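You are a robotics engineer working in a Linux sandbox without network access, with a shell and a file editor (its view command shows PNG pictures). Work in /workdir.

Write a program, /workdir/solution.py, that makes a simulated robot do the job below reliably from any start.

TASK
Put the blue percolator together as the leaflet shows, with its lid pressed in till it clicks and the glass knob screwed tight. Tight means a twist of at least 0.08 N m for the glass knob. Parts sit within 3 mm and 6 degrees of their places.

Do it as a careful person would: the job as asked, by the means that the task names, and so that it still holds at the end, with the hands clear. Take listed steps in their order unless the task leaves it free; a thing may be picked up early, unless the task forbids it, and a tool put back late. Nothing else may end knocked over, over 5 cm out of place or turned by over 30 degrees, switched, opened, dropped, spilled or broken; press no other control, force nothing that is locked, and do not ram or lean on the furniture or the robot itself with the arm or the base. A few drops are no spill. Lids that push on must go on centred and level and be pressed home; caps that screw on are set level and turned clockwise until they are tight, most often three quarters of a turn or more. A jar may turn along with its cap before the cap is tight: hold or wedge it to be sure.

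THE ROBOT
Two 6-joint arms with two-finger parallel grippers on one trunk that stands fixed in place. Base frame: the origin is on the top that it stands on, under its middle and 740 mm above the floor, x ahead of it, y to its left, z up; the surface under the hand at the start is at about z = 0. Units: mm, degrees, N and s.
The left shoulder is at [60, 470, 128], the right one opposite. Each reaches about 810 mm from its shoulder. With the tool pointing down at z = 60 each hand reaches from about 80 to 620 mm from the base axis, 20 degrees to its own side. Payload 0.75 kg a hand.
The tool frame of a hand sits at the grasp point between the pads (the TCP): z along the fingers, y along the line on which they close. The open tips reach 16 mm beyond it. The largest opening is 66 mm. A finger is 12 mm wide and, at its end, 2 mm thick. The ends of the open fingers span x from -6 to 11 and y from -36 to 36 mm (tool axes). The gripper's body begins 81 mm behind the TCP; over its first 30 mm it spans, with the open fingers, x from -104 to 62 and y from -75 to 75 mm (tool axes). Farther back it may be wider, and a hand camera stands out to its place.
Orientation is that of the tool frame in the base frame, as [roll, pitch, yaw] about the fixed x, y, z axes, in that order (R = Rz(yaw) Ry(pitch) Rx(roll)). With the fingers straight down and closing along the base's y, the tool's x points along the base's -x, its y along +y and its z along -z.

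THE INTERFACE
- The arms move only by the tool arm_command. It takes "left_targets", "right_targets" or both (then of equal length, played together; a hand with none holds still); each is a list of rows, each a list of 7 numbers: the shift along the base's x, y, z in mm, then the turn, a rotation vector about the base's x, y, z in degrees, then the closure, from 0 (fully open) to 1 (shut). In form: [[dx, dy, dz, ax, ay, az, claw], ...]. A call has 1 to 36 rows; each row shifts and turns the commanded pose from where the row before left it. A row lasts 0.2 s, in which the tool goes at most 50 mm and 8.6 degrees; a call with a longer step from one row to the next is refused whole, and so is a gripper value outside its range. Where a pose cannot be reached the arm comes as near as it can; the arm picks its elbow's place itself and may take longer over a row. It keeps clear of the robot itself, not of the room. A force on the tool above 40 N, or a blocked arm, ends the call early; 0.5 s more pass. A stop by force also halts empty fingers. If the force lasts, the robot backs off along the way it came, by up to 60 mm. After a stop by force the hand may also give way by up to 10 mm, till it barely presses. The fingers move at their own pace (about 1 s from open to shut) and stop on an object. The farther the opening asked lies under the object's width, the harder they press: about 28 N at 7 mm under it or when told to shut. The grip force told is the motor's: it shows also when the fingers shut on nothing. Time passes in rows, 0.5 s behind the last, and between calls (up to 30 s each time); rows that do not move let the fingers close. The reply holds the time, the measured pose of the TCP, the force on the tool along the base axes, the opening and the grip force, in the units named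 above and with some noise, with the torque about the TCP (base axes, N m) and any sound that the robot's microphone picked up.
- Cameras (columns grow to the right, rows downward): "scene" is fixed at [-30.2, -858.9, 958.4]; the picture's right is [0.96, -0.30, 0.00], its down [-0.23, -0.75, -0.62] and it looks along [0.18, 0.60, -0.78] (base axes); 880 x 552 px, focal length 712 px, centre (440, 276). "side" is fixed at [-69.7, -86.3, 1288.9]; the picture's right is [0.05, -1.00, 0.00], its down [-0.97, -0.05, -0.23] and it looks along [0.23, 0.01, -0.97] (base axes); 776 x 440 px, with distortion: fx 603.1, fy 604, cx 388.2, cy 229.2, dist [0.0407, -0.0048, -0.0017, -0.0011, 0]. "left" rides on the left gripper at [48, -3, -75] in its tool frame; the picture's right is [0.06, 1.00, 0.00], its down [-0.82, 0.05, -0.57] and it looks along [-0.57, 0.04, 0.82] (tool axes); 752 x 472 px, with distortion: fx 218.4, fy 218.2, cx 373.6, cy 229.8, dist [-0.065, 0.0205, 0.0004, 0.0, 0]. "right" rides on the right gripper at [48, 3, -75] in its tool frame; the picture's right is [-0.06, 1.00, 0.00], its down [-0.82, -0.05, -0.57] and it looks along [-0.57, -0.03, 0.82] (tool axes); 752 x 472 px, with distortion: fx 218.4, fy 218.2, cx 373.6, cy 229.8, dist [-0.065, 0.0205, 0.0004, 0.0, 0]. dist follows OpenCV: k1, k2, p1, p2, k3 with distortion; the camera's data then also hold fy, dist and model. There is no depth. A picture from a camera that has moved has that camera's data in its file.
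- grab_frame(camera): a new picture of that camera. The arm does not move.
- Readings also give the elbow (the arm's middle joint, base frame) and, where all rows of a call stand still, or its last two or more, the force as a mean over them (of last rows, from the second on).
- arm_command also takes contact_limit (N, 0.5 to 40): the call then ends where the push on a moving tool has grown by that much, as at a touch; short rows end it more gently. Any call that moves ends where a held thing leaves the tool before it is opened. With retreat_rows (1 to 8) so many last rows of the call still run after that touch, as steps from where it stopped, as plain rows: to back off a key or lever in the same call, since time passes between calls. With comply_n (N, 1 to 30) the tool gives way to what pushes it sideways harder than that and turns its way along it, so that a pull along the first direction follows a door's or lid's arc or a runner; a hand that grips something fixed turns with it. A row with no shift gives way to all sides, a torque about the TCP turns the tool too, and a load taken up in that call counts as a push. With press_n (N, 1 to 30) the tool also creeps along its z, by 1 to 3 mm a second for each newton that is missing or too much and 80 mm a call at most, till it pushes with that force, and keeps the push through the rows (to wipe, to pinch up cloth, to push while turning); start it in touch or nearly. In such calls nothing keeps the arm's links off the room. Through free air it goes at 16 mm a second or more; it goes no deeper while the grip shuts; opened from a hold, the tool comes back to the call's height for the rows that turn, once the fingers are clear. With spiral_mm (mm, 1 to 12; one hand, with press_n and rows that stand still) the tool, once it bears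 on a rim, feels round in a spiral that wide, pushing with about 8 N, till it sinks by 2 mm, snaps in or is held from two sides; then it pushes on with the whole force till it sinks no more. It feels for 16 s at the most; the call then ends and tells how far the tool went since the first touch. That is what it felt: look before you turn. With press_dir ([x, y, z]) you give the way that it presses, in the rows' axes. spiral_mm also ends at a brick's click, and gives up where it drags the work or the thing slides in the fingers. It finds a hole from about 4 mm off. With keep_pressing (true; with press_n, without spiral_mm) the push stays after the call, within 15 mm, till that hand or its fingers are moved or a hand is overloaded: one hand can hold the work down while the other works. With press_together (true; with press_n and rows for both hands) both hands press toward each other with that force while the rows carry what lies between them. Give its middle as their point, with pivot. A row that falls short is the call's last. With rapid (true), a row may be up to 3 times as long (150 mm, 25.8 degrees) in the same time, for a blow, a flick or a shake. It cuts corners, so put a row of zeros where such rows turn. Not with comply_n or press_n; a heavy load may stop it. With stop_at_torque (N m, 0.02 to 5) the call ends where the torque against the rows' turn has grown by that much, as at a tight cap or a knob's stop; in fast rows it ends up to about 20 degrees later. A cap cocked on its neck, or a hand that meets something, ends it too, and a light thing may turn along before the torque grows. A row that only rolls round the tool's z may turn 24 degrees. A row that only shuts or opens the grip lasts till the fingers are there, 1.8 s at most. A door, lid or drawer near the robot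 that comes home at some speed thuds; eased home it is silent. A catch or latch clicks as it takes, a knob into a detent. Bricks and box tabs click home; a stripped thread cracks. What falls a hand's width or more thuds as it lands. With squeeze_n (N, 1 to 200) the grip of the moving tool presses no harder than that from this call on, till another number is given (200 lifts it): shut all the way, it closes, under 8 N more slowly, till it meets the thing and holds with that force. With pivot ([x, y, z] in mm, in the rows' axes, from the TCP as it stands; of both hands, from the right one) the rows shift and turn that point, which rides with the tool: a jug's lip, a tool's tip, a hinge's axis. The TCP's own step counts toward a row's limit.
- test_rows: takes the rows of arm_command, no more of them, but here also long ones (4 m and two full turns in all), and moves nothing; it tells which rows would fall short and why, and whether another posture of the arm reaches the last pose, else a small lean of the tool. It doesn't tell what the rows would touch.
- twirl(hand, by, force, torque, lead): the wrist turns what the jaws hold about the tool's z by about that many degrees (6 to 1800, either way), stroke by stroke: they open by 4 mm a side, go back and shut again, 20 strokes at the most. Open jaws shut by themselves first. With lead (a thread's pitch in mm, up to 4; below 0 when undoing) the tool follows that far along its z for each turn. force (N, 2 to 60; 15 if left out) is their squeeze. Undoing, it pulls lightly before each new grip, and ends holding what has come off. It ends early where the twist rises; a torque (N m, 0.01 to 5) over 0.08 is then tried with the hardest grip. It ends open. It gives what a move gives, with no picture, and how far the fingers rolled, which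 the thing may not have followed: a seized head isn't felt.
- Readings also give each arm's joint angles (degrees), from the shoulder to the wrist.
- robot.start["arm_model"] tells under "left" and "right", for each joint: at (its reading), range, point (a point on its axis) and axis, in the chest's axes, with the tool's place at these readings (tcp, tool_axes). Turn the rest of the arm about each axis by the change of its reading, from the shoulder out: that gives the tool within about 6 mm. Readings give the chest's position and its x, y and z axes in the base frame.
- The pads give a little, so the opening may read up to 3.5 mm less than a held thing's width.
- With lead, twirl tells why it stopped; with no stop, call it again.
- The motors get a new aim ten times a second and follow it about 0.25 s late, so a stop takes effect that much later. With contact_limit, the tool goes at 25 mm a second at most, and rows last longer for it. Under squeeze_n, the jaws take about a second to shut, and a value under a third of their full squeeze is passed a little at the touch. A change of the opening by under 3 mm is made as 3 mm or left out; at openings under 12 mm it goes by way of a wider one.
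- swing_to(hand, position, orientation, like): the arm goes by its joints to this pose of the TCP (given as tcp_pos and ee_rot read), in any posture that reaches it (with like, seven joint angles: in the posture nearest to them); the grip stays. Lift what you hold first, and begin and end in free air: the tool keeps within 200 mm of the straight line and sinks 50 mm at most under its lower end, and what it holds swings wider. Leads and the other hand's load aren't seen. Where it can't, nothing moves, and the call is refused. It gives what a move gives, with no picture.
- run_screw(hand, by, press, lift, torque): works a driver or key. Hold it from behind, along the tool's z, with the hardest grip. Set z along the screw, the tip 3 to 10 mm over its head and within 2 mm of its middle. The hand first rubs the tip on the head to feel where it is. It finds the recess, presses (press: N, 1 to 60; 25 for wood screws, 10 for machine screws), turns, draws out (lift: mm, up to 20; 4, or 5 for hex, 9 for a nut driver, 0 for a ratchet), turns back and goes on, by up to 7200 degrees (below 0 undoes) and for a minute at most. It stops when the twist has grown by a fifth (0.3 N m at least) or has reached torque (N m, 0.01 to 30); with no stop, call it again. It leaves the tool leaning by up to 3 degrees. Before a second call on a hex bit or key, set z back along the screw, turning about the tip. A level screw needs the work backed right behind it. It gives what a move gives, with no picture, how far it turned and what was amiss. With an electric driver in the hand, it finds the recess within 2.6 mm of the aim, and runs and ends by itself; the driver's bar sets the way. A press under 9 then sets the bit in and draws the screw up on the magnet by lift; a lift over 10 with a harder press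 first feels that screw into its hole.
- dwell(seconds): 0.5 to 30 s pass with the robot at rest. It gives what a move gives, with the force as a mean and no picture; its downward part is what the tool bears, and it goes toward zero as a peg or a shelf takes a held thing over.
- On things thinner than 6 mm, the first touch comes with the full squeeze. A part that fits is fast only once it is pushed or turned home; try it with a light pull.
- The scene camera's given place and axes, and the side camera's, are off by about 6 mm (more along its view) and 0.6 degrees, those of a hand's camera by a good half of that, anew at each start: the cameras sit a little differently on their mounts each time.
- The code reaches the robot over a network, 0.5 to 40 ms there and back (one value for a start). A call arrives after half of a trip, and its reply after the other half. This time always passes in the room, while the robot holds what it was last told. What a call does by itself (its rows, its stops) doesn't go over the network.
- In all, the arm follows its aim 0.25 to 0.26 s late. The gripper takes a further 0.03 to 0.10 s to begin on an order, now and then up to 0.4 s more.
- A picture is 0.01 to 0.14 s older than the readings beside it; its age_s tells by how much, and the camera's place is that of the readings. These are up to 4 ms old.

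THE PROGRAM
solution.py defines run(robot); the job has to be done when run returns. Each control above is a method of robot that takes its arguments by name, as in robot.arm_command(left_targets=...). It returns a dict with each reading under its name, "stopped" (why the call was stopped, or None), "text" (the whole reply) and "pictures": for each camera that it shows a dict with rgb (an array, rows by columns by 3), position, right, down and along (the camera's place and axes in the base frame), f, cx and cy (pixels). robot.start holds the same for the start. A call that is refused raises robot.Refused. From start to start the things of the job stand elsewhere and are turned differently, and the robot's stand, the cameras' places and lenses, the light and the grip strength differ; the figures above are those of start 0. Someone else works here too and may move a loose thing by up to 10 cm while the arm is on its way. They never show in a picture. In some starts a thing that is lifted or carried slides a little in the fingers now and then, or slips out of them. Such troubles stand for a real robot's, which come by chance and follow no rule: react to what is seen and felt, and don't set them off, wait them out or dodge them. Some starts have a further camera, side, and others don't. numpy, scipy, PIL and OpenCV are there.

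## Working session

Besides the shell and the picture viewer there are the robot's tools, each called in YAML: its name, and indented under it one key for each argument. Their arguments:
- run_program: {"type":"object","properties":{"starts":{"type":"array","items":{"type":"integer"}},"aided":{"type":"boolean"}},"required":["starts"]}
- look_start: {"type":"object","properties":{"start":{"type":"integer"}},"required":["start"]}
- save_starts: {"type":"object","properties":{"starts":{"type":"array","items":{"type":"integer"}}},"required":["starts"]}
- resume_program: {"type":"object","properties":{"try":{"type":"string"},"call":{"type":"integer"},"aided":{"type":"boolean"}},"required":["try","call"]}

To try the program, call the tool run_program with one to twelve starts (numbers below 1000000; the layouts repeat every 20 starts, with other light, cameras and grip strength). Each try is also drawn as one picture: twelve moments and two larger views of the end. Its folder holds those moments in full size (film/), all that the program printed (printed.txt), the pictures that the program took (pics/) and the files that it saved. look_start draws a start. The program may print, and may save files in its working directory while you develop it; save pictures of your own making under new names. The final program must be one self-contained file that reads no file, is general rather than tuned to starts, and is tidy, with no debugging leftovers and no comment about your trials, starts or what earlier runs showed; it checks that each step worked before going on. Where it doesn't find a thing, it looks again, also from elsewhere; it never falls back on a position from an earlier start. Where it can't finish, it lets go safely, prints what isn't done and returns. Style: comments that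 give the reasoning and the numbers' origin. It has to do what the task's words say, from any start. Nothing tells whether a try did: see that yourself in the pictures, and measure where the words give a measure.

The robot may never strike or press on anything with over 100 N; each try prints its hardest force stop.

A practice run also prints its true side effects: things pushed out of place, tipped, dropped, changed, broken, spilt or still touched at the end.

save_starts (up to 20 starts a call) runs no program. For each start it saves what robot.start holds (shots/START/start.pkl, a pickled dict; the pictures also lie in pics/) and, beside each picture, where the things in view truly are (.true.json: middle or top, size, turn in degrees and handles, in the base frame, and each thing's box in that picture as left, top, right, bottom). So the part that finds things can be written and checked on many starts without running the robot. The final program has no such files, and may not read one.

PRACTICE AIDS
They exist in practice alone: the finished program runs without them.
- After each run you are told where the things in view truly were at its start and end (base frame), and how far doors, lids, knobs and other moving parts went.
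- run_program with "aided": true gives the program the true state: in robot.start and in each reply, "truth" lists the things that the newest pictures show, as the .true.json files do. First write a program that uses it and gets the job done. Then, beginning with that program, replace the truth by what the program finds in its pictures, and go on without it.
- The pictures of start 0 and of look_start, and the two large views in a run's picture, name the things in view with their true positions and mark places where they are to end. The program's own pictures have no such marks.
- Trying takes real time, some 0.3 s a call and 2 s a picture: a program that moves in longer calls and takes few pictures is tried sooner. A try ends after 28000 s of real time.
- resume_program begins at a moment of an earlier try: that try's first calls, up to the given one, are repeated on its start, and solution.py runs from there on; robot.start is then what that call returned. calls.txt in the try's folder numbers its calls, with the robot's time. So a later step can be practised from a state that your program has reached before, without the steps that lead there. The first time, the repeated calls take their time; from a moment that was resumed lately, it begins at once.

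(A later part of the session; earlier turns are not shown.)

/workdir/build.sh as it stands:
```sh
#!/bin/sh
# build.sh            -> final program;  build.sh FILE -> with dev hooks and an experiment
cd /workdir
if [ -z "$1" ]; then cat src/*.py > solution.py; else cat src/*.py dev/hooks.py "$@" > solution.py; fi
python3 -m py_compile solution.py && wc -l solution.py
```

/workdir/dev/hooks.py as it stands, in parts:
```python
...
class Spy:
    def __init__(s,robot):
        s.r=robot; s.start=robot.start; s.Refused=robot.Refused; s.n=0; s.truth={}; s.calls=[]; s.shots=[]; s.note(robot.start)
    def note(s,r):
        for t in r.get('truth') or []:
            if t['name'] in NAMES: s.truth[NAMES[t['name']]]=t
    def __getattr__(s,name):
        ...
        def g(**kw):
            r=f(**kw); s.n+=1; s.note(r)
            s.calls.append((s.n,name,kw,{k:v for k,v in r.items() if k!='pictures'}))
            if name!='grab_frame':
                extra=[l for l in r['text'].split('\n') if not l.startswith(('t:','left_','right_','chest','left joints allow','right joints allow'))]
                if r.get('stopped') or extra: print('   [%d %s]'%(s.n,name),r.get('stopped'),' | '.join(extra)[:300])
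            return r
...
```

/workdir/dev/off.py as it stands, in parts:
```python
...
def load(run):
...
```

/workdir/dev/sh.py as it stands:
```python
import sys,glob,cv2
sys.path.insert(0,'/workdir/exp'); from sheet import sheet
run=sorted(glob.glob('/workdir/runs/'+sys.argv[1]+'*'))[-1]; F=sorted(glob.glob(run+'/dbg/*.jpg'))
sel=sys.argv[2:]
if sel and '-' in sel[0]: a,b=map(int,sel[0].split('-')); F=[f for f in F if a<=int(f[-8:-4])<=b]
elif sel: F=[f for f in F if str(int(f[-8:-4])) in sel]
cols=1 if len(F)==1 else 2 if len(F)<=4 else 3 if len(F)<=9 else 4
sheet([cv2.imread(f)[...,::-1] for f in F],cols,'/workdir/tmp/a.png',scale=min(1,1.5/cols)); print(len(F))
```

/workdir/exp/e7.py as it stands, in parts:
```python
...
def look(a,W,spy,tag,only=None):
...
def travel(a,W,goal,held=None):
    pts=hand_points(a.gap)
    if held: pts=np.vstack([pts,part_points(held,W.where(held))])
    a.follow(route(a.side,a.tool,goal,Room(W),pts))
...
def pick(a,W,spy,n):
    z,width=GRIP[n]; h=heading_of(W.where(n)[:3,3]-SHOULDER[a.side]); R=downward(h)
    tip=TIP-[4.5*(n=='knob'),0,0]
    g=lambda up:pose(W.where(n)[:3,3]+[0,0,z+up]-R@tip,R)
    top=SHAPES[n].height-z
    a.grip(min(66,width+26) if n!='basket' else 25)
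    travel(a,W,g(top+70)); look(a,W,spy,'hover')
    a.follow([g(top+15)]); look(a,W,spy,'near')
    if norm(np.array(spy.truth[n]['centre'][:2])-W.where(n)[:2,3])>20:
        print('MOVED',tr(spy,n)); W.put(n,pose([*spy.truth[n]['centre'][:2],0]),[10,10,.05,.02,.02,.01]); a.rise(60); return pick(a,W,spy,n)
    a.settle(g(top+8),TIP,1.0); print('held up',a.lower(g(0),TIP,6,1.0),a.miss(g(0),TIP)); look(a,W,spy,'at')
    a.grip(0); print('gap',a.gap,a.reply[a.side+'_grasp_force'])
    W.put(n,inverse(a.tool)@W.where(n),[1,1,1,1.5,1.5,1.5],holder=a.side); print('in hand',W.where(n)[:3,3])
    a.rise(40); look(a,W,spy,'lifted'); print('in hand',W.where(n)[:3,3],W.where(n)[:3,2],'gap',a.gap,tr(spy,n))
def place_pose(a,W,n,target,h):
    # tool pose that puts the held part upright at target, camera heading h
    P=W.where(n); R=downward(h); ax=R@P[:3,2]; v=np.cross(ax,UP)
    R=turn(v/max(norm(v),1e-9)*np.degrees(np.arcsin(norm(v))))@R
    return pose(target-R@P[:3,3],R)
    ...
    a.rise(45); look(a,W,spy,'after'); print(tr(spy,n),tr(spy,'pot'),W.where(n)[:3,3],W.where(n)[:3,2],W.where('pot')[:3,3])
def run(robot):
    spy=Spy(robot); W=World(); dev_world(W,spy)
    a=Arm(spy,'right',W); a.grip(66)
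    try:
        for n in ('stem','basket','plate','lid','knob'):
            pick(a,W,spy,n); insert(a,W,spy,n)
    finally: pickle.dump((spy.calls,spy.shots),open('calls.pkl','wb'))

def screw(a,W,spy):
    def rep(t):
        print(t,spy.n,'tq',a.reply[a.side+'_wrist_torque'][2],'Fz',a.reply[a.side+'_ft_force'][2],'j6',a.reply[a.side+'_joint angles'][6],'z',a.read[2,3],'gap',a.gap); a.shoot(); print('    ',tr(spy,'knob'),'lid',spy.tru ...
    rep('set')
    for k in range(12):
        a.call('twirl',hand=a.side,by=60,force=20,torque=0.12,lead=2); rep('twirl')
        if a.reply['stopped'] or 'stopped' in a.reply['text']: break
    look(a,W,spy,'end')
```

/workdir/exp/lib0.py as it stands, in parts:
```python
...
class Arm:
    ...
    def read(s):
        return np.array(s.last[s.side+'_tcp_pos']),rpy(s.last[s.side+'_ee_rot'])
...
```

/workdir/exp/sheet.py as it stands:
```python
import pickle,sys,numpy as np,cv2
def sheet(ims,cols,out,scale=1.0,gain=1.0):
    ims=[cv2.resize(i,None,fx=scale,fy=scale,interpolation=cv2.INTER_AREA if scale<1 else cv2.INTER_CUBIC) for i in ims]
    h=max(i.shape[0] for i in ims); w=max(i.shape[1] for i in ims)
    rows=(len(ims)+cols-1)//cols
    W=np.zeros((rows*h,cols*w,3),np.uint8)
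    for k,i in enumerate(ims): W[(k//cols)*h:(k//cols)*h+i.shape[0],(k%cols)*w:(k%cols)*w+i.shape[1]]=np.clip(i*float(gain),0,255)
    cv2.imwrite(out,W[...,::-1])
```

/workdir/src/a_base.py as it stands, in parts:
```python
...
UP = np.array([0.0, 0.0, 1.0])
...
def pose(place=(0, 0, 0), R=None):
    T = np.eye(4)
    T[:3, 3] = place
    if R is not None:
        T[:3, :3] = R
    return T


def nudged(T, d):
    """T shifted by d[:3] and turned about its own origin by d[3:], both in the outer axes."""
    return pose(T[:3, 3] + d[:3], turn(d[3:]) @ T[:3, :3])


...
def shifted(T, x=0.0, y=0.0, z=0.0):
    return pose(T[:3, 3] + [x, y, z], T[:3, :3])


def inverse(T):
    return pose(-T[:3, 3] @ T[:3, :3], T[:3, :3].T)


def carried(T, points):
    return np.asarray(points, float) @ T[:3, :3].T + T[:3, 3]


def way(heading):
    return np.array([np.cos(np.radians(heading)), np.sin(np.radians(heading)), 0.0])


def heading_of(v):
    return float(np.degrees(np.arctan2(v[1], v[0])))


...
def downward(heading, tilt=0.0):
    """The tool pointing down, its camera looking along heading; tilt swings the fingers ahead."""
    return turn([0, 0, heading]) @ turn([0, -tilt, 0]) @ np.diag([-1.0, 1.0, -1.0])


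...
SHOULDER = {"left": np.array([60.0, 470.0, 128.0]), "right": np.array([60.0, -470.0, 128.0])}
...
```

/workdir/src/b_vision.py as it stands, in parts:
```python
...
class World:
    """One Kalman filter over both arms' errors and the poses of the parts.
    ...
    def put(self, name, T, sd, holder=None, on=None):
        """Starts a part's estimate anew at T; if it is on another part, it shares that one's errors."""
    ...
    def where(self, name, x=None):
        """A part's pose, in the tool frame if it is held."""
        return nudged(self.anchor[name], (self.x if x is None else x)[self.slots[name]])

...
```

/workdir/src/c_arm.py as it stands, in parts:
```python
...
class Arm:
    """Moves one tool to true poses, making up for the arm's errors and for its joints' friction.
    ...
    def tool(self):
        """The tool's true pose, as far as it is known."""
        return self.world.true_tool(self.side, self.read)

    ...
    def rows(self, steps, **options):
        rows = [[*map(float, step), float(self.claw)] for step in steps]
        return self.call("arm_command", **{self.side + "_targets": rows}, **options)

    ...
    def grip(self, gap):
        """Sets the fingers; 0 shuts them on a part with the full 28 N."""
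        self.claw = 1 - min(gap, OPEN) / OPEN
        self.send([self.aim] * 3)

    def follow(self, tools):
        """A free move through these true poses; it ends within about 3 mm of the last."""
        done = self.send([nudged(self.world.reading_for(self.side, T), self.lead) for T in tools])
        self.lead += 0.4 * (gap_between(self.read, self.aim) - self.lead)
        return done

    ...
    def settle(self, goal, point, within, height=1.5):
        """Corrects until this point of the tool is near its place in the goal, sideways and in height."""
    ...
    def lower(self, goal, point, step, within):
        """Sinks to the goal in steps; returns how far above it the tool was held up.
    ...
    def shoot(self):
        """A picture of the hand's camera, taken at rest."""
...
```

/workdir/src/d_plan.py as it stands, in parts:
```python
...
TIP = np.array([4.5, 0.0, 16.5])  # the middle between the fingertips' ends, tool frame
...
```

run_program:
  starts: [13]
  aided: true

```text
start 13: the program ran to its end; ended at 289 s after 323 calls; force stops 1, the hardest at 40 N; side effects: perc knob is still touched; picture: runs/013_start13/film.png
truly, at the start (base frame, mm): percolator pot middle [57.0, -263.0, 68.0], turned 173.0 degrees; pump stem middle [239.0, -82.0, 68.0], turned -136.0 degrees; percolator basket middle [145.0, -62.0, 23.0], turned 83.0 degrees; spreader plate middle [178.0, 45.0, 9.0], turned 129.0 degrees; percolator lid middle [328.0, -304.0, 14.0], turned -142.0 degrees; glass knob middle [302.0, -593.0, 15.0], turned -49.0 degrees; leaflet middle [509.0, -462.0, 133.0], turned -97.0 degrees
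truly, at the end (base frame, mm): percolator pot middle [76.0, -259.0, 68.0], turned 152.0 degrees; pump stem middle [78.0, -260.0, 72.0], turned -132.0 degrees; percolator basket middle [79.0, -259.0, 99.0], turned 73.0 degrees; spreader plate middle [79.0, -259.0, 125.0], turned 122.0 degrees; percolator lid middle [77.0, -259.0, 145.0], turned -101.0 degrees; glass knob middle [78.0, -259.0, 170.0], turned 46.0 degrees
2.3 j6 84.7 z 174.5 gap 0.0
   [302 arm_command] None stops so far: 1, the hardest at 40 N
     knob c[78.0, -259.0, 171.0] tilt 0 yaw 46.0 z[155.0, 186.0] lid -101.0 pot 152.0
   [304 twirl] the jaws are shut, and hold nothing stops so far: 1, the hardest at 40 N | fingers rolled: 0.0 | strokes: 0 | stopped: the jaws are shut, and hold nothing
twirl 304 tq 0.01 Fz 1.9 j6 84.7 z 174.5 gap 0.0
   [305 arm_command] None stops so far: 1, the hardest at 40 N
     knob c[78.0, -259.0, 171.0] tilt 0 yaw 46.0 z[155.0, 186.0] lid -101.0 pot 152.0
   [307 twirl] the jaws are shut, and hold nothing stops so far: 1, the hardest at 40 N | fingers rolled: 0.0 | strokes: 0 | stopped: the jaws are shut, and hold nothing
twirl 307 tq 0.0 Fz 1.7 j6 84.7 z 174.5 gap 0.0
   [308 arm_command] None stops so far: 1, the hardest at 40 N
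     knob c[78.0, -259.0, 171.0] tilt 0 yaw 46.0 z[155.0, 186.0] lid -101.0 pot 152.0
   [310 twirl] the jaws are shut, and hold nothing stops so far: 1, the hardest at 40 N | fingers rolled: 0.0 | strokes: 0 | stopped: the jaws are shut, and hold nothing
twirl 310 tq 0.0 Fz 2.0 j6 84.7 z 174.4 gap 0.0
   [311 arm_command] None stops so far: 1, the hardest at 40 N
     knob c[78.0, -259.0, 171.0] tilt 0 yaw 46.0 z[155.0, 186.0] lid -101.0 pot 152.0
   [313 twirl] the jaws are shut, and hold nothing stops so far: 1, the hardest at 40 N | fingers rolled: 0.0 | strokes: 0 | stopped: the jaws are shut, and hold nothing
twirl 313 tq 0.01 Fz 1.8 j6 84.7 z 174.4 gap 0.0
   [314 arm_command] None stops so far: 1, the hardest at 40 N
     knob c[78.0, -259.0, 171.0] tilt 0 yaw 46.0 z[155.0, 186.0] lid -101.0 pot 152.0
   [316 twirl] the jaws are shut, and hold nothing stops so far: 1, the hardest at 40 N | fingers rolled: 0.0 | strokes: 0 | stopped: the jaws are shut, and hold nothing
twirl 316 tq 0.0 Fz 1.6 j6 84.7 z 174.4 gap 0.0
   [317 arm_command] None stops so far: 1, the hardest at 40 N
     knob c[78.0, -259.0, 171.0] tilt 0 yaw 46.0 z[155.0, 186.0] lid -101.0 pot 152.0
   [319 twirl] the jaws are shut, and hold nothing stops so far: 1, the hardest at 40 N | fingers rolled: 0.0 | strokes: 0 | stopped: the jaws are shut, and hold nothing
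twirl 319 tq -0.02 Fz 1.8 j6 84.7 z 174.4 gap 0.0
   [320 arm_command] None stops so far: 1, the hardest at 40 N
     knob c[78.0, -259.0, 170.0] tilt 0 yaw 46.0 z[155.0, 186.0] lid -101.0 pot 152.0
   [322 arm_command] None stops so far: 1, the hardest at 40 N
323 end knob 0.03/30/s0 lid 0.10/54/s1 pot 0.04/18/s0
```

```bash
cd /workdir && sed -n '63,125p' runs/013_start13/printed.txt | cut -c1-260; python3 dev/sh.py 013 180-330
```

```text
182 hover fing 0.90/90/s9 lid 0.56/166/s11
186 near lid 0.58/155/s4
held up 0.4299102653315465 [ 0.2   0.85 -0.43]
192 at lid 0.61/151/s4
gap 33.2 20.8
in hand [ 3.45  0.82 38.02]
196 lifted lid 0.66/127/s2
in hand [ 3.15  0.05 38.48] [ 0.01 -0.01 -1.  ] gap 33.2 lid c[325.0, -307.0, 44.0] tilt 1 yaw -141.0 z[29.0, 59.0]
199 peek lid 0.63/128/s1 plate 0.83/36/s6 pot 0.81/49/s14
in hand [ 3.21  0.04 38.45] [ 0.02 -0.01 -1.  ] gap 33.2 lid c[58.0, -218.0, 162.0] tilt 0 yaw -82.0 z[147.0, 176.0]
202 over lid 0.61/128/s0
settle True 7 [0.22 0.27 0.55]
  enter 2 held up 0.1 [ 0.53 -1.47 -0.15] 3 [-0.2, 2.5, 2.4]
  enter 0 held up -0.2 [0.28 0.78 0.17] 1 [-0.3, 6.3, 2.2]
  enter -2 held up 0.2 [ 0.25  0.26 -0.17] 1 [-1.0, 4.3, 2.0]
  enter -4 held up -0.1 [0.12 0.1  0.06] 2 [-0.3, 3.4, 3.3]
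  enter -6 held up 0.5 [-0.02 -0.59 -0.5 ] 4 [0.2, 1.3, 12.5]
held up 0.15336933496521965 part z [  52.5  -258.97  126.15] [-1.6, 3.3, 12.8]
224 down lid 0.15/80/s1 plate 0.49/15/s1 stem 0.35/26/s11 pot 0.35/75/s13
lid c[59.0, -263.0, 144.0] tilt 0 yaw -81.0 z[130.0, 158.0]
   [226 arm_command] None heard: snap
228 after lid 0.64/152/s5 plate 0.83/17/s0 stem 0.56/27/s16
lid c[59.0, -264.0, 144.0] tilt 0 yaw -81.0 z[130.0, 158.0] pot c[57.0, -263.0, 68.0] tilt 0 yaw 173.0 z[0.0, 135.0] [  52.97 -259.72  129.02] [ 0.   -0.01  1.  ] [  52.83 -259.75    0.05]
232 hover fing 0.94/90/s3 knob 0.32/99/s1
236 near knob 0.30/101/s1
held up -0.47767131737129276 [ 0.51 -0.44  0.48]
246 at knob 0.25/94/s6
gap 31.8 21.1
in hand [-0.96  0.34 25.58]
250 lifted knob 0.32/69/s1
in hand [-0.86 -0.2  26.32] [ 0.01  0.   -1.  ] gap 31.8 knob c[297.0, -591.0, 48.0] tilt 1 yaw -49.0 z[33.0, 64.0]
253 peek knob 0.38/69/s1 lid 0.54/143/s9 plate 0.86/34/s2 stem 0.53/26/s8
in hand [-0.95 -0.02 26.35] [ 0.01 -0.   -1.  ] gap 31.8 knob c[59.0, -233.0, 184.0] tilt 1 yaw 69.0 z[169.0, 200.0]
256 over knob 0.37/69/s0 lid 0.63/72/s1 pot 0.64/15/s2
settle True 6 [-0.01 -0.18  1.6 ]
  enter 2 held up 0.6 [ 0.33 -1.86 -0.57] 2 [0.4, -4.1, -0.8]
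  enter 0 held up -0.1 [ 0.44 -0.09  0.1 ] 3 [-1.4, 4.9, 0.0]
  enter -2 held up 1.6 [ 0.6  -0.47 -1.6 ] 7 [-5.3, 6.4, 17.9]
  enter -4 held up 0.3 [ 1.6  -0.64 -0.25] 4 [-8.6, 8.4, 25.8]
  enter -6 held up -0.5 [0.66 0.64 0.45] 1 [-9.3, 9.1, 28.2]
   [281 arm_command] stopped in row 1 (right hand): the force on the tool passed its limit at 40 N (the readings are from after the stop); the commanded pose is now the measured one stops so far: 1, the hardest at 40 N | stopped in row 1 (right hand): the forc
held up 2.7279097475431797 part z [  51.94 -260.07  149.73] [-0.1, 0.2, 3.2]
   [282 arm_command] None stops so far: 1, the hardest at 40 N
283 down knob 0.14/69/s0 lid 0.56/62/s57 pot 0.63/24/s25
knob c[58.0, -261.0, 171.0] tilt 0 yaw 79.0 z[156.0, 186.0]
set 283 tq -0.02 Fz 1.8 j6 0.1 z 175.1 gap 31.6
   [284 arm_command] None stops so far: 1, the hardest at 40 N
     knob c[58.0, -261.0, 171.0] tilt 0 yaw 79.0 z[156.0, 186.0] lid -80.0 pot 173.0
   [286 twirl] None stops so far: 1, the hardest at 40 N | fingers rolled: 60.0 | strokes: 1
twirl 286 tq -0.01 Fz 1.0 j6 59.9 z 175.5 gap 48.6
   [287 arm_command] None stops so far: 1, the hardest at 40 N
     knob c[62.0, -261.0, 170.0] tilt 0 yaw 20.0 z[155.0, 186.0] lid -85.0 pot 168.0
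   [289 twirl] the grip shut on nothing stops so far: 1, the hardest at 40 N | fingers rolled: 19.0 | strokes: 1 | stopped: the grip shut on nothing
twirl 289 tq -0.04 Fz 2.4 j6 84.7 z 174.6 gap 0.0
   [290 arm_command] None stops so far: 1, the hardest at 40 N
     knob c[78.0, -259.0, 171.0] tilt 0 yaw 47.0 z[155.0, 186.0] lid -101.0 pot 152.0
   [292 twirl] the jaws are shut, and hold nothing stops so far: 1, the hardest at 40 N | fingers rolled: 0.0 | strokes: 0 | stopped: the jaws are shut, and hold nothing
twirl 292 tq -0.03 Fz 1.5 j6 84.7 z 174.5 gap 0.0
   [293 arm_command] None stops so far: 1, the hardest at 40 N
     knob c[78.0, -259.0, 171.0] tilt 0 yaw 47.0 z[155.0, 186.0] lid -101.0 pot 152.0
   [295 twirl] the jaws are shut, and hold nothing stops so far: 1, the hardest at 40 N | fingers rolled: 0.0 | strokes: 0 | stopped: the jaws are shut, and hold nothing
twirl 295 tq -0.04 Fz 2.9 j6 84.7 z 174.5 gap 0.0
   [296 arm_command] None stops so far: 1, the hardest at 40 N
16
```

View /workdir/tmp/a.png

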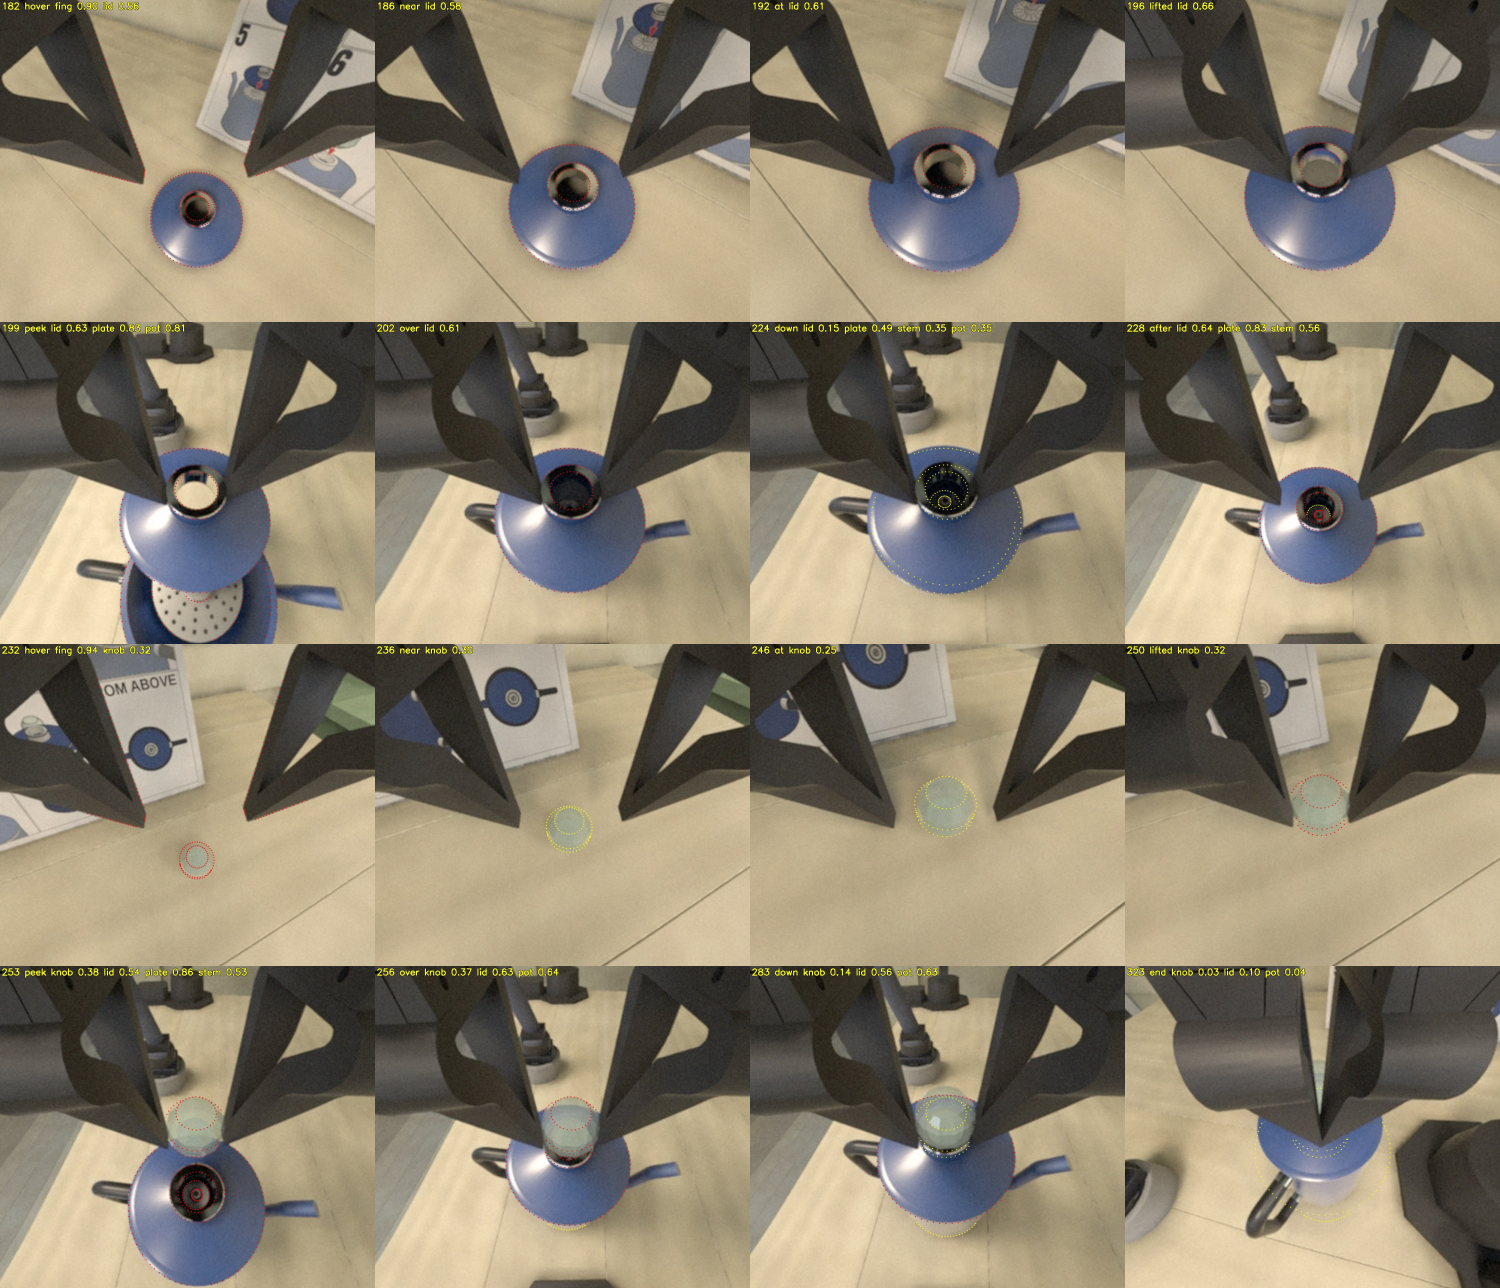

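```bash
cd /workdir
python3 - <<'EOF'
s=open('dev/hooks.py').read()
s=s.replace("'left joints allow','right joints allow'))","'left joints allow','right joints allow','stops so far'))")
s=s.replace("s.calls=[]; s.shots=[]; s.note(robot.start)","""s.calls=[]; s.shots=[]; s.note(robot.start)
        if not {'left','right'}<=set(robot.start.get('pictures',{})) or 'left_tcp_pos' not in robot.start:
            s.start=dict(robot.dwell(seconds=.5)); s.start['pictures']={}; s.n=3
            for c in ('left','right'): r=robot.grab_frame(camera=c); s.note(r); s.start['pictures'].update(r['pictures'])""")
open('dev/hooks.py','w').write(s)
s=open('exp/e7.py').read()
s=s[:s.index('def run(robot)')].replace("tip=TIP-[4.5*(n=='knob'),0,0]","tip=TIP-[1*(n=='knob'),0,0]")
s+='''
def run(robot):
    spy=Spy(robot); W=World()
    sh=[x for x in pickle.load(open('/workdir/runs/013_start13/calls.pkl','rb'))[1] if x[0]==232][0]
    W.x,W.P,W.anchor,W.holder=sh[5]; spy.truth={**sh[6],**spy.truth}; W.handles=[173,-7]
    a=Arm(spy,'right',W); n='knob'
    def rep(t):
        r=a.reply; a.shoot(); k=spy.truth
        print('%-7s'%t,spy.n,'tq',r[a.side+'_wrist_torque'][2],'F',r[a.side+'_ft_force'],'j6',r[a.side+'_joint angles'][6],'z',a.read[2,3],'gap',r[a.side+'_finger_gap'],'| knob',k['knob']['centre'],k['knob']['yaw'],k['knob']['tilt'],k['knob']['foot_top_z'],'lid',k['lid']['yaw'],k['lid']['foot_top_z'],'pot',k['pot']['yaw'],k['pot']['centre'][:2])
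    pick(a,W,spy,n)
    b=heading_of(W.where('pot')[:3,3]-SHOULDER[a.side]); h=b+100
    g=lambda up,out=0:place_pose(a,W,n,carried(W.where('lid'),UP*28)+UP*up+way(h)*out,h)
    travel(a,W,g(14,32),n); look(a,W,spy,'peek'); a.follow([g(10)]); look(a,W,spy,'over'); pt=W.where(n)[:3,3]
    a.settle(g(4),pt,.35,2); print(a.lower(g(-4),pt,1.5,.5),(a.tool@W.where(n))[:3,3]); rep('set')
    for stroke in range(4):
        for k in range(8):
            piv=[float(v) for v in a.read[:3,:3]@pt]
            a.rows([[0,0,-.06,0,0,-8]]*3+[[0]*6]*0,pivot=piv); rep('turn')
        look(a,W,spy,'turned'); z=(a.tool@W.where(n))[2,3]
        a.grip(46); W.put(n,pose([*W.where('lid')[:2,3],z]),[.5,.5,1.5,.3,.3,.1],on='lid'); rep('open')
        G=lambda:pose(W.where('knob')[:3,3]+[0,0,12]-downward(h)@(TIP-[1,0,0]),downward(h))
        a.follow([nudged(G(),np.array([0,0,4,0,0,-d])) for d in range(184,-1,-8)]); look(a,W,spy,'back')
        a.settle(shifted(G(),z=4),TIP,.6,2); a.lower(G(),TIP,2,.6); a.grip(0)
        W.put(n,inverse(a.tool)@W.where(n),[1,1,1,.5,.5,.5],holder=a.side); pt=W.where(n)[:3,3]; rep('regrip')
'''
open('exp/e8.py','w').write(s)
EOF
./build.sh exp/e8.py
```

```text
896 solution.py
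```

resume_program:
  try: "013_start13"
  call: 228
  aided: true

```text
start 13: the program ran to its end; ended at 368 s after 225 calls; force stops 0; side effects: none; picture: runs/014_start13/film.png
truly, at the start (base frame, mm): percolator pot middle [57.0, -263.0, 68.0], turned 173.0 degrees; pump stem middle [239.0, -82.0, 68.0], turned -136.0 degrees; percolator basket middle [145.0, -62.0, 23.0], turned 83.0 degrees; spreader plate middle [178.0, 45.0, 9.0], turned 129.0 degrees; percolator lid middle [328.0, -304.0, 14.0], turned -142.0 degrees; glass knob middle [302.0, -593.0, 15.0], turned -49.0 degrees; leaflet middle [509.0, -462.0, 133.0], turned -97.0 degrees
truly, at the end (base frame, mm): percolator pot middle [96.0, -274.0, 68.0], turned 174.0 degrees; pump stem middle [98.0, -275.0, 72.0], turned -111.0 degrees; spreader plate middle [98.0, -275.0, 125.0], turned 142.0 degrees; percolator lid middle [98.0, -274.0, 144.0], turned -80.0 degrees; glass knob middle [98.0, -274.0, 167.0], turned -169.0 degrees
51 tq 0.02 F [-0.5, 1.7, -0.3] j6 67.4 z 171.9 gap 0.0 | knob [91.0, -278.0, 167.0] -88.0 0 [152.0, 182.0] lid -74.0 [130.0, 158.0] pot -179.0 [90.0, -278.0]
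turn    154 tq 0.02 F [-0.4, 6.9, 2.7] j6 89.6 z 173.2 gap 0.0 | knob [91.0, -278.0, 167.0] -88.0 0 [152.0, 182.0] lid -74.0 [130.0, 158.0] pot -179.0 [90.0, -278.0]
156 turned knob 0.27/43/s13 lid 0.10/72/s4
open    159 tq -0.02 F [0.9, 3.4, 1.8] j6 90.2 z 173.2 gap 45.6 | knob [91.0, -278.0, 167.0] -88.0 0 [152.0, 182.0] lid -74.0 [130.0, 158.0] pot -179.0 [90.0, -278.0]
162 back knob 0.09/98/s11 lid 0.07/77/s0
regrip  171 tq -0.02 F [-0.3, 3.5, 3.6] j6 -94.2 z 175.4 gap 0.0 | knob [96.0, -277.0, 167.0] -161.0 0 [152.0, 182.0] lid -77.0 [130.0, 158.0] pot 177.0 [95.0, -277.0]
turn    174 tq -0.01 F [0.4, -2.9, -3.0] j6 -69.6 z 172.6 gap 0.0 | knob [96.0, -277.0, 167.0] -161.0 0 [152.0, 182.0] lid -77.0 [130.0, 158.0] pot 177.0 [95.0, -277.0]
turn    177 tq 0.03 F [1.3, -4.8, -4.4] j6 -45.3 z 172.3 gap 0.0 | knob [96.0, -277.0, 167.0] -161.0 0 [152.0, 182.0] lid -77.0 [130.0, 158.0] pot 177.0 [95.0, -277.0]
turn    180 tq 0.05 F [0.2, -4.9, -4.2] j6 -22.1 z 172.4 gap 0.0 | knob [96.0, -277.0, 167.0] -161.0 0 [152.0, 182.0] lid -77.0 [130.0, 158.0] pot 177.0 [95.0, -277.0]
turn    183 tq 0.03 F [-0.7, -5.0, -4.8] j6 0.5 z 171.6 gap 0.0 | knob [96.0, -277.0, 167.0] -161.0 0 [152.0, 182.0] lid -77.0 [130.0, 158.0] pot 177.0 [95.0, -277.0]
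turn    186 tq 0.04 F [-1.1, -3.5, -2.8] j6 22.8 z 171.7 gap 0.0 | knob [96.0, -277.0, 167.0] -161.0 0 [152.0, 182.0] lid -77.0 [130.0, 158.0] pot 177.0 [95.0, -277.0]
turn    189 tq 0.02 F [0.5, -4.4, -3.8] j6 44.8 z 171.3 gap 0.0 | knob [96.0, -277.0, 167.0] -161.0 0 [152.0, 182.0] lid -77.0 [130.0, 158.0] pot 177.0 [95.0, -277.0]
turn    192 tq 0.03 F [-0.3, 4.7, 1.6] j6 66.4 z 172.4 gap 0.0 | knob [96.0, -277.0, 167.0] -161.0 0 [152.0, 182.0] lid -77.0 [130.0, 158.0] pot 177.0 [95.0, -277.0]
turn    195 tq 0.02 F [-1.1, 6.4, 2.8] j6 89.0 z 171.4 gap 0.0 | knob [96.0, -277.0, 167.0] -161.0 0 [152.0, 182.0] lid -77.0 [130.0, 158.0] pot 177.0 [95.0, -277.0]
197 turned knob 0.25/43/s3 lid 0.05/70/s2
open    200 tq -0.02 F [-0.3, -0.2, -1.1] j6 89.2 z 171.4 gap 45.6 | knob [96.0, -277.0, 167.0] -161.0 0 [152.0, 182.0] lid -77.0 [130.0, 158.0] pot 177.0 [95.0, -277.0]
203 back knob 0.10/88/s7 lid 0.05/69/s2
regrip  225 tq 0.02 F [0.6, 3.0, 3.4] j6 -94.6 z 172.5 gap 0.0 | knob [98.0, -274.0, 167.0] -169.0 0 [152.0, 182.0] lid -80.0 [130.0, 158.0] pot 174.0 [96.0, -274.0]
```

```bash
cd /workdir && head -42 runs/014_start13/printed.txt | cut -c1-215; python3 dev/sh.py 014 0-130
```

```text
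7 hover fing 0.94/90/s2 knob 0.34/100/s1
11 near knob 0.29/100/s2
held up -1.1692087329695902 [0.81 0.02 1.17]
21 at knob 0.27/94/s5
gap 32.0 21.3
in hand [ 2.42 -0.01 25.13]
25 lifted knob 0.32/70/s1
in hand [ 3.02 -0.31 25.88] [-0.    0.01 -1.  ] gap 32.0 knob c[298.0, -591.0, 49.0] tilt 1 yaw -49.0 z[33.0, 64.0]
28 peek knob 0.22/70/s0 lid 0.61/138/s11 plate 0.73/40/s12 stem 0.50/27/s4
31 over knob 0.30/71/s2 lid 0.71/85/s2
-0.11638224968450572 [  53.47 -259.8   153.55]
set     48 tq -0.1 F [0.4, -5.3, 27.8] j6 -95.0 z 178.0 gap 31.6 | knob [59.0, -264.0, 170.0] 176.0 0 [155.0, 185.0] lid -80.0 [130.0, 158.0] pot 173.0 [57.0, -264.0]
turn    51 tq -0.01 F [1.6, -11.2, 19.9] j6 -70.7 z 177.4 gap 31.6 | knob [59.0, -264.0, 170.0] 152.0 0 [155.0, 185.0] lid -80.0 [130.0, 158.0] pot 173.0 [57.0, -264.0]
turn    54 tq 0.02 F [1.2, -11.9, 18.1] j6 -47.0 z 176.2 gap 31.6 | knob [59.0, -264.0, 170.0] 129.0 0 [155.0, 185.0] lid -80.0 [130.0, 158.0] pot 173.0 [57.0, -264.0]
turn    57 tq 0.01 F [1.0, -11.3, 16.7] j6 -23.7 z 175.5 gap 31.6 | knob [59.0, -264.0, 170.0] 105.0 0 [155.0, 185.0] lid -80.0 [130.0, 158.0] pot 173.0 [57.0, -264.0]
turn    60 tq 0.02 F [0.6, -10.6, 15.6] j6 -0.9 z 174.7 gap 31.6 | knob [59.0, -264.0, 169.0] 82.0 0 [154.0, 184.0] lid -80.0 [130.0, 158.0] pot 173.0 [57.0, -264.0]
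turn    63 tq 0.08 F [1.1, -9.3, 15.5] j6 21.0 z 173.9 gap 31.6 | knob [58.0, -264.0, 169.0] 58.0 0 [154.0, 184.0] lid -81.0 [130.0, 158.0] pot 172.0 [56.0, -264.0]
turn    66 tq 0.16 F [-2.1, -6.8, 13.7] j6 43.2 z 173.8 gap 31.6 | knob [54.0, -263.0, 169.0] 35.0 1 [154.0, 185.0] lid -86.0 [130.0, 159.0] pot 168.0 [53.0, -263.0]
turn    69 tq 0.17 F [-3.4, -1.2, 17.0] j6 65.8 z 174.0 gap 31.6 | knob [51.0, -260.0, 169.0] 12.0 0 [154.0, 184.0] lid -95.0 [130.0, 159.0] pot 159.0 [50.0, -260.0]
turn    72 tq 0.19 F [-2.3, 4.9, 16.1] j6 87.8 z 174.1 gap 31.6 | knob [53.0, -259.0, 169.0] -12.0 0 [154.0, 184.0] lid -101.0 [130.0, 158.0] pot 154.0 [51.0, -258.0]
74 turned knob 0.18/69/s1 lid 0.09/60/s1
open    77 tq 0.03 F [0.6, 2.5, 3.8] j6 89.5 z 167.8 gap 45.6 | knob [53.0, -260.0, 169.0] -14.0 0 [154.0, 184.0] lid -102.0 [130.0, 158.0] pot 152.0 [52.0, -259.0]
80 back knob 0.13/91/s4 lid 0.09/74/s2 pot 0.18/16/s0
regrip  90 tq -0.04 F [0.9, 3.5, 2.7] j6 -95.4 z 176.7 gap 0.0 | knob [86.0, -279.0, 168.0] 7.0 0 [153.0, 183.0] lid -75.0 [130.0, 158.0] pot 180.0 [85.0, -279.0]
turn    93 tq -0.03 F [0.4, -4.7, -4.2] j6 -70.3 z 174.6 gap 0.0 | knob [86.0, -279.0, 168.0] 7.0 0 [153.0, 183.0] lid -75.0 [130.0, 158.0] pot 180.0 [85.0, -279.0]
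turn    96 tq 0.03 F [1.5, -4.3, -4.3] j6 -45.8 z 173.6 gap 0.0 | knob [86.0, -279.0, 168.0] 7.0 0 [153.0, 183.0] lid -75.0 [130.0, 158.0] pot 180.0 [85.0, -279.0]
turn    99 tq 0.01 F [1.6, -5.0, -4.9] j6 -21.7 z 173.5 gap 0.0 | knob [86.0, -279.0, 168.0] 7.0 0 [153.0, 183.0] lid -75.0 [130.0, 158.0] pot 180.0 [85.0, -279.0]
turn    102 tq 0.07 F [-0.2, -5.5, -4.4] j6 0.6 z 173.4 gap 0.0 | knob [86.0, -279.0, 168.0] 7.0 0 [153.0, 183.0] lid -75.0 [130.0, 158.0] pot 180.0 [85.0, -279.0]
turn    105 tq 0.03 F [-0.4, -4.3, -4.2] j6 23.4 z 172.8 gap 0.0 | knob [86.0, -279.0, 168.0] 7.0 0 [153.0, 183.0] lid -75.0 [130.0, 158.0] pot 180.0 [85.0, -279.0]
turn    108 tq 0.01 F [0.1, -6.6, -4.2] j6 45.2 z 172.8 gap 0.0 | knob [86.0, -279.0, 168.0] 7.0 0 [153.0, 183.0] lid -75.0 [130.0, 158.0] pot 180.0 [85.0, -279.0]
turn    111 tq 0.05 F [-0.3, 2.9, 0.6] j6 67.1 z 172.9 gap 0.0 | knob [86.0, -279.0, 168.0] 7.0 0 [153.0, 183.0] lid -75.0 [130.0, 158.0] pot 180.0 [85.0, -279.0]
turn    114 tq 0.03 F [-0.1, 6.4, 2.9] j6 89.3 z 173.4 gap 0.0 | knob [86.0, -279.0, 168.0] 7.0 0 [153.0, 183.0] lid -75.0 [130.0, 158.0] pot 180.0 [85.0, -279.0]
116 turned knob 0.29/43/s31 lid 0.10/70/s1
open    119 tq 0.03 F [0.4, 2.8, 0.9] j6 89.4 z 173.4 gap 46.2 | knob [86.0, -279.0, 169.0] 15.0 0 [154.0, 184.0] lid -75.0 [130.0, 158.0] pot 180.0 [85.0, -279.0]
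122 back knob 0.09/100/s8 lid 0.09/81/s3
regrip  130 tq -0.06 F [0.1, 4.0, 3.0] j6 -95.2 z 176.9 gap 0.0 | knob [91.0, -278.0, 167.0] -88.0 0 [152.0, 182.0] lid -74.0 [130.0, 158.0] pot -179.0 [90.0, -278.0]
turn    133 tq 0.05 F [1.0, -4.7, -4.4] j6 -70.2 z 174.1 gap 0.0 | knob [91.0, -278.0, 167.0] -88.0 0 [152.0, 182.0] lid -74.0 [130.0, 158.0] pot -179.0 [90.0, -278.0]
turn    136 tq -0.01 F [1.0, -4.4, -2.6] j6 -45.8 z 173.7 gap 0.0 | knob [91.0, -278.0, 167.0] -88.0 0 [152.0, 182.0] lid -74.0 [130.0, 158.0] pot -179.0 [90.0, -278.0]
turn    139 tq -0.01 F [-0.8, -5.1, -4.0] j6 -22.2 z 173.1 gap 0.0 | knob [91.0, -278.0, 167.0] -88.0 0 [152.0, 182.0] lid -74.0 [130.0, 158.0] pot -179.0 [90.0, -278.0]
turn    142 tq 0.05 F [0.1, -5.6, -4.4] j6 0.6 z 173.8 gap 0.0 | knob [91.0, -278.0, 167.0] -88.0 0 [152.0, 182.0] lid -74.0 [130.0, 158.0] pot -179.0 [90.0, -278.0]
turn    145 tq -0.01 F [0.1, -5.0, -4.2] j6 22.9 z 172.2 gap 0.0 | knob [91.0, -278.0, 167.0] -88.0 0 [152.0, 182.0] lid -74.0 [130.0, 158.0] pot -179.0 [90.0, -278.0]
turn    148 tq 0.01 F [-0.8, -3.1, -3.2] j6 45.5 z 172.3 gap 0.0 | knob [91.0, -278.0, 167.0] -88.0 0 [152.0, 182.0] lid -74.0 [130.0, 158.0] pot -179.0 [90.0, -278.0]
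10
```

View /workdir/tmp/a.png

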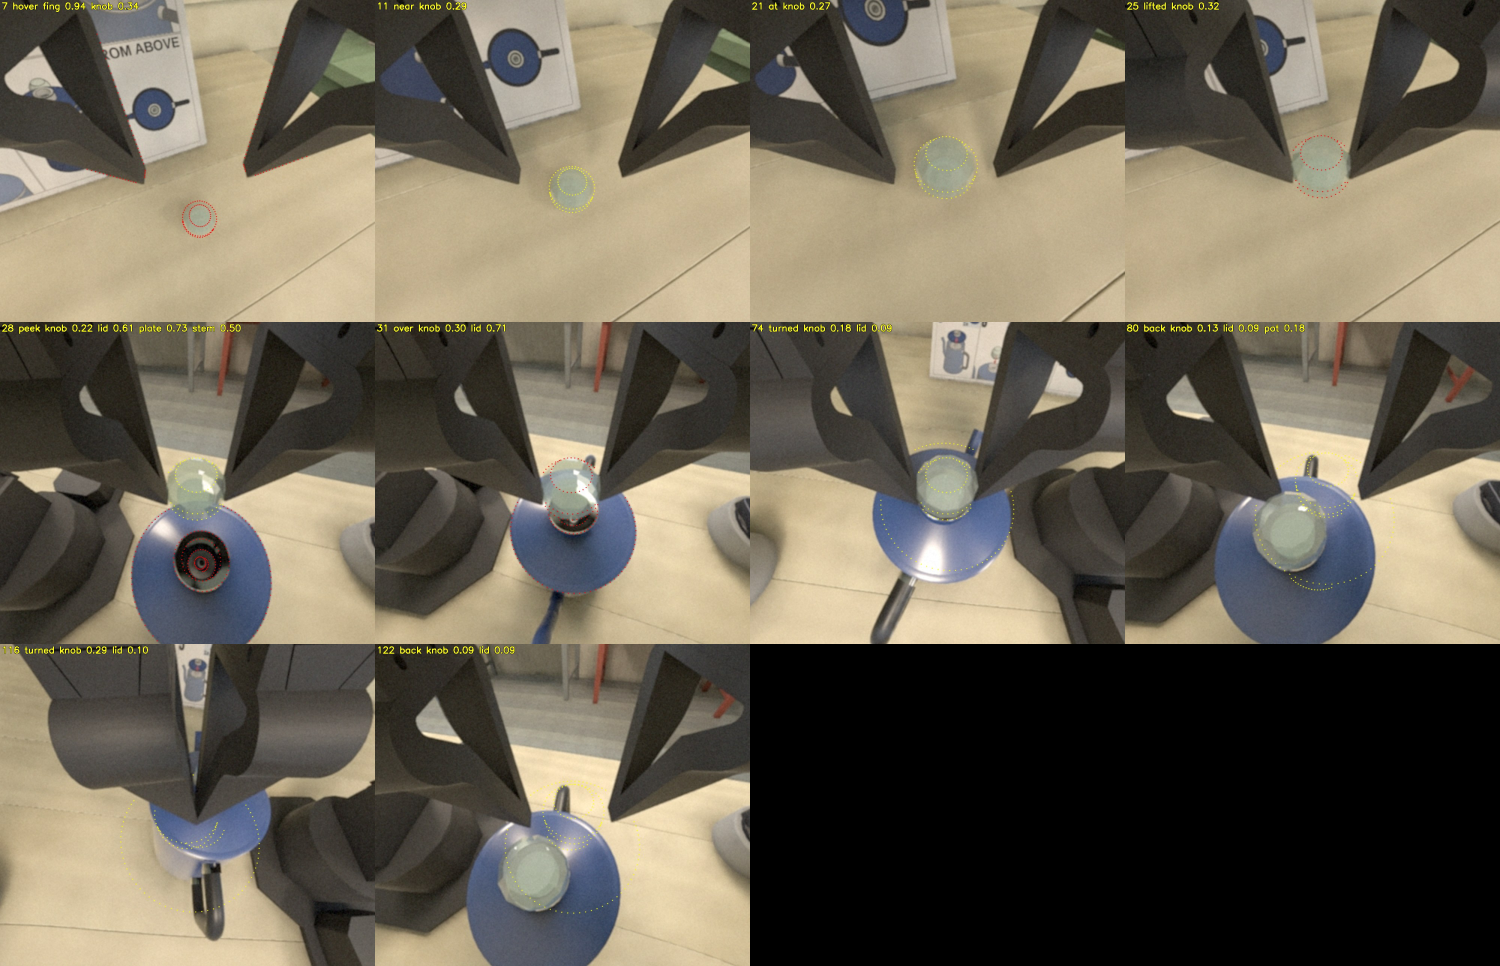

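```bash
cd /workdir
cat > tmp/an.py <<'EOF'
exec(open('/workdir/dev/off.py').read())
for run,a,b in (('011_start13',205,225),('013_start13',210,229)):
    C,_=pickle.load(open(f'runs/{run}/calls.pkl','rb'))
    for n,name,kw,r in C[a:b]:
        if name=='arm_command':
            t=[x for x in r.get('truth',[]) if 'lid' in x['name']]
            print(n,np.sum(kw['right_targets'],0)[:3],r['right_tcp_pos'],r['right_ft_force'],r['right_finger_gap'],r.get('heard'),t and t[0]['foot_top_z'])
    print([k for k in C[218][3]])
EOF
python3 tmp/an.py
```

```text
206 [ 0.46  0.63 -1.84] [53.6, -246.1, 173.6] [0.1, 3.3, 3.5] 33.2 None [137.0, 166.0]
207 [-0.03  0.5  -2.  ] [53.7, -245.5, 172.8] [0.4, 1.1, 3.5] 33.2 None [136.0, 165.0]
208 [ 0.    0.   -1.34] [53.6, -245.0, 171.1] [-1.1, 0.9, 3.9] 33.2 None [135.0, 164.0]
209 [ 0.04 -0.66 -1.55] [53.8, -245.8, 170.2] [0.4, 1.0, 3.1] 33.2 None [134.0, 163.0]
210 [ 0.  0. -1.] [53.7, -246.2, 168.6] [-0.6, 2.2, 3.1] 33.2 None [132.0, 161.0]
211 [-0.03  0.5  -1.19] [54.0, -246.0, 168.1] [-1.4, -0.5, 4.0] 33.2 None [132.0, 161.0]
212 [ 0.  0. -1.] [54.0, -245.8, 166.3] [-0.1, 0.5, 5.1] 33.2 None [130.0, 159.0]
213 [ 0.  0. -1.] [54.0, -245.6, 166.2] [0.4, 0.5, 4.4] 33.2 None [130.0, 159.0]
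214 [ 0.  0. -1.] [53.9, -245.5, 166.0] [0.2, 0.6, 9.5] 33.2 None [130.0, 158.0]
215 [ 0.  0. -1.] [53.8, -245.3, 165.9] [0.6, 1.1, 11.8] 33.2 None [130.0, 158.0]
216 [ 0.    0.   -2.96] [53.8, -245.1, 164.0] [-0.4, 0.1, 12.6] 33.2 None [130.0, 158.0]
217 [ 0.04 -0.69 -1.39] [53.6, -244.8, 163.1] [-0.8, 3.2, 13.5] 33.2 None [130.0, 158.0]
218 [ 0.06 -0.99 -1.  ] [53.6, -245.0, 163.1] [-1.5, 2.6, 16.8] 33.0 None [130.0, 158.0]
219 [ 0.06 -0.98 -1.  ] [53.8, -245.5, 162.2] [-1.6, 3.7, 15.7] 33.0 snap [129.0, 157.0]
220 [0. 0. 0.] [53.8, -245.5, 162.2] [-1.8, 3.8, 16.3] 33.0 None [129.0, 157.0]
222 [0. 0. 0.] [55.2, -246.1, 161.0] [0.4, 2.4, 13.5] 45.8 None [129.0, 157.0]
223 [ 0.45 -0.17 44.66] [55.8, -249.8, 195.6] [-0.4, 0.6, -4.1] 46.0 None [129.0, 157.0]
224 [0. 0. 0.] [55.8, -250.2, 195.9] [-0.1, 0.7, -4.9] 46.0 None [129.0, 157.0]
['stopped', 'text', 't', 'left_tcp_pos', 'left_ee_rot', 'left_ft_force', 'left_wrist_torque', 'left_finger_gap', 'left_grasp_force', 'left_joint angles', 'left_elbow', 'right_tcp_pos', 'right_ee_rot', 'right_ft_force', 'right_wrist_torque', 'right_finger_gap', 'right_grasp_force', 'right_joint angles', 'right_elbow', "right joints allow a turn about the tool's z of", 'chest position', 'chest axes', 'heard', 'truth']
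211 [ 0.09 -1.27 -1.81] [53.5, -245.6, 176.0] [0.1, 0.5, 3.3] 33.2 None [139.0, 168.0]
212 [ 0.11 -1.64 -1.55] [53.1, -246.1, 174.2] [-0.2, 2.5, 2.4] 33.2 None [137.0, 166.0]
213 [ 0.58 -1.17 -1.72] [53.4, -248.1, 171.8] [-0.3, 6.3, 2.2] 33.2 None [134.0, 164.0]
214 [-0.04  0.61 -1.46] [53.4, -247.7, 170.2] [-1.0, 4.3, 2.0] 33.2 None [133.0, 162.0]
215 [ 0.    0.   -1.74] [53.6, -247.4, 169.0] [-0.7, 3.1, 2.9] 33.2 None [132.0, 161.0]
216 [ 0.  0. -1.] [53.5, -247.6, 168.0] [-0.3, 3.4, 3.3] 33.2 None [130.0, 160.0]
217 [ 0.    0.   -1.55] [53.6, -247.5, 167.1] [0.4, 3.0, 7.1] 33.2 None [130.0, 158.0]
218 [ 0.  0. -1.] [53.6, -247.4, 167.1] [-0.1, 4.2, 7.4] 33.2 None [130.0, 158.0]
219 [ 0.  0. -1.] [53.6, -247.3, 167.0] [1.2, 0.6, 11.8] 33.2 None [130.0, 158.0]
220 [ 0.03 -0.5  -1.  ] [53.6, -247.3, 166.7] [0.2, 1.3, 12.5] 33.2 None [130.0, 158.0]
221 [ 0.    0.   -2.84] [53.5, -247.2, 165.2] [-0.4, 2.7, 11.9] 33.2 None [130.0, 158.0]
222 [ 0.05 -0.67 -1.6 ] [53.6, -247.3, 163.4] [-1.6, 3.3, 12.8] 33.2 None [130.0, 158.0]
223 [0. 0. 0.] [53.6, -247.3, 163.4] [0.1, 4.7, 13.4] 33.0 None [130.0, 158.0]
225 [0. 0. 0.] [53.6, -248.3, 161.5] [0.1, 2.6, 9.5] 46.0 None [130.0, 158.0]
226 [ 0.37 -0.13 44.81] [54.0, -250.5, 198.4] [0.1, 1.2, -4.9] 46.0 snap [130.0, 158.0]
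227 [0. 0. 0.] [54.0, -250.5, 198.6] [-0.6, 0.7, -6.2] 46.0 None [130.0, 158.0]
229 [0. 0. 0.] [54.0, -250.4, 199.3] [0.4, -0.9, -4.8] 59.0 None [130.0, 158.0]
['stopped', 'text', 't', 'left_tcp_pos', 'left_ee_rot', 'left_ft_force', 'left_wrist_torque', 'left_finger_gap', 'left_grasp_force', 'left_joint angles', 'left_elbow', 'right_tcp_pos', 'right_ee_rot', 'right_ft_force', 'right_wrist_torque', 'right_finger_gap', 'right_grasp_force', 'right_joint angles', 'right_elbow', "right joints allow a turn about the tool's z of", 'chest position', 'chest axes', 'truth']
```

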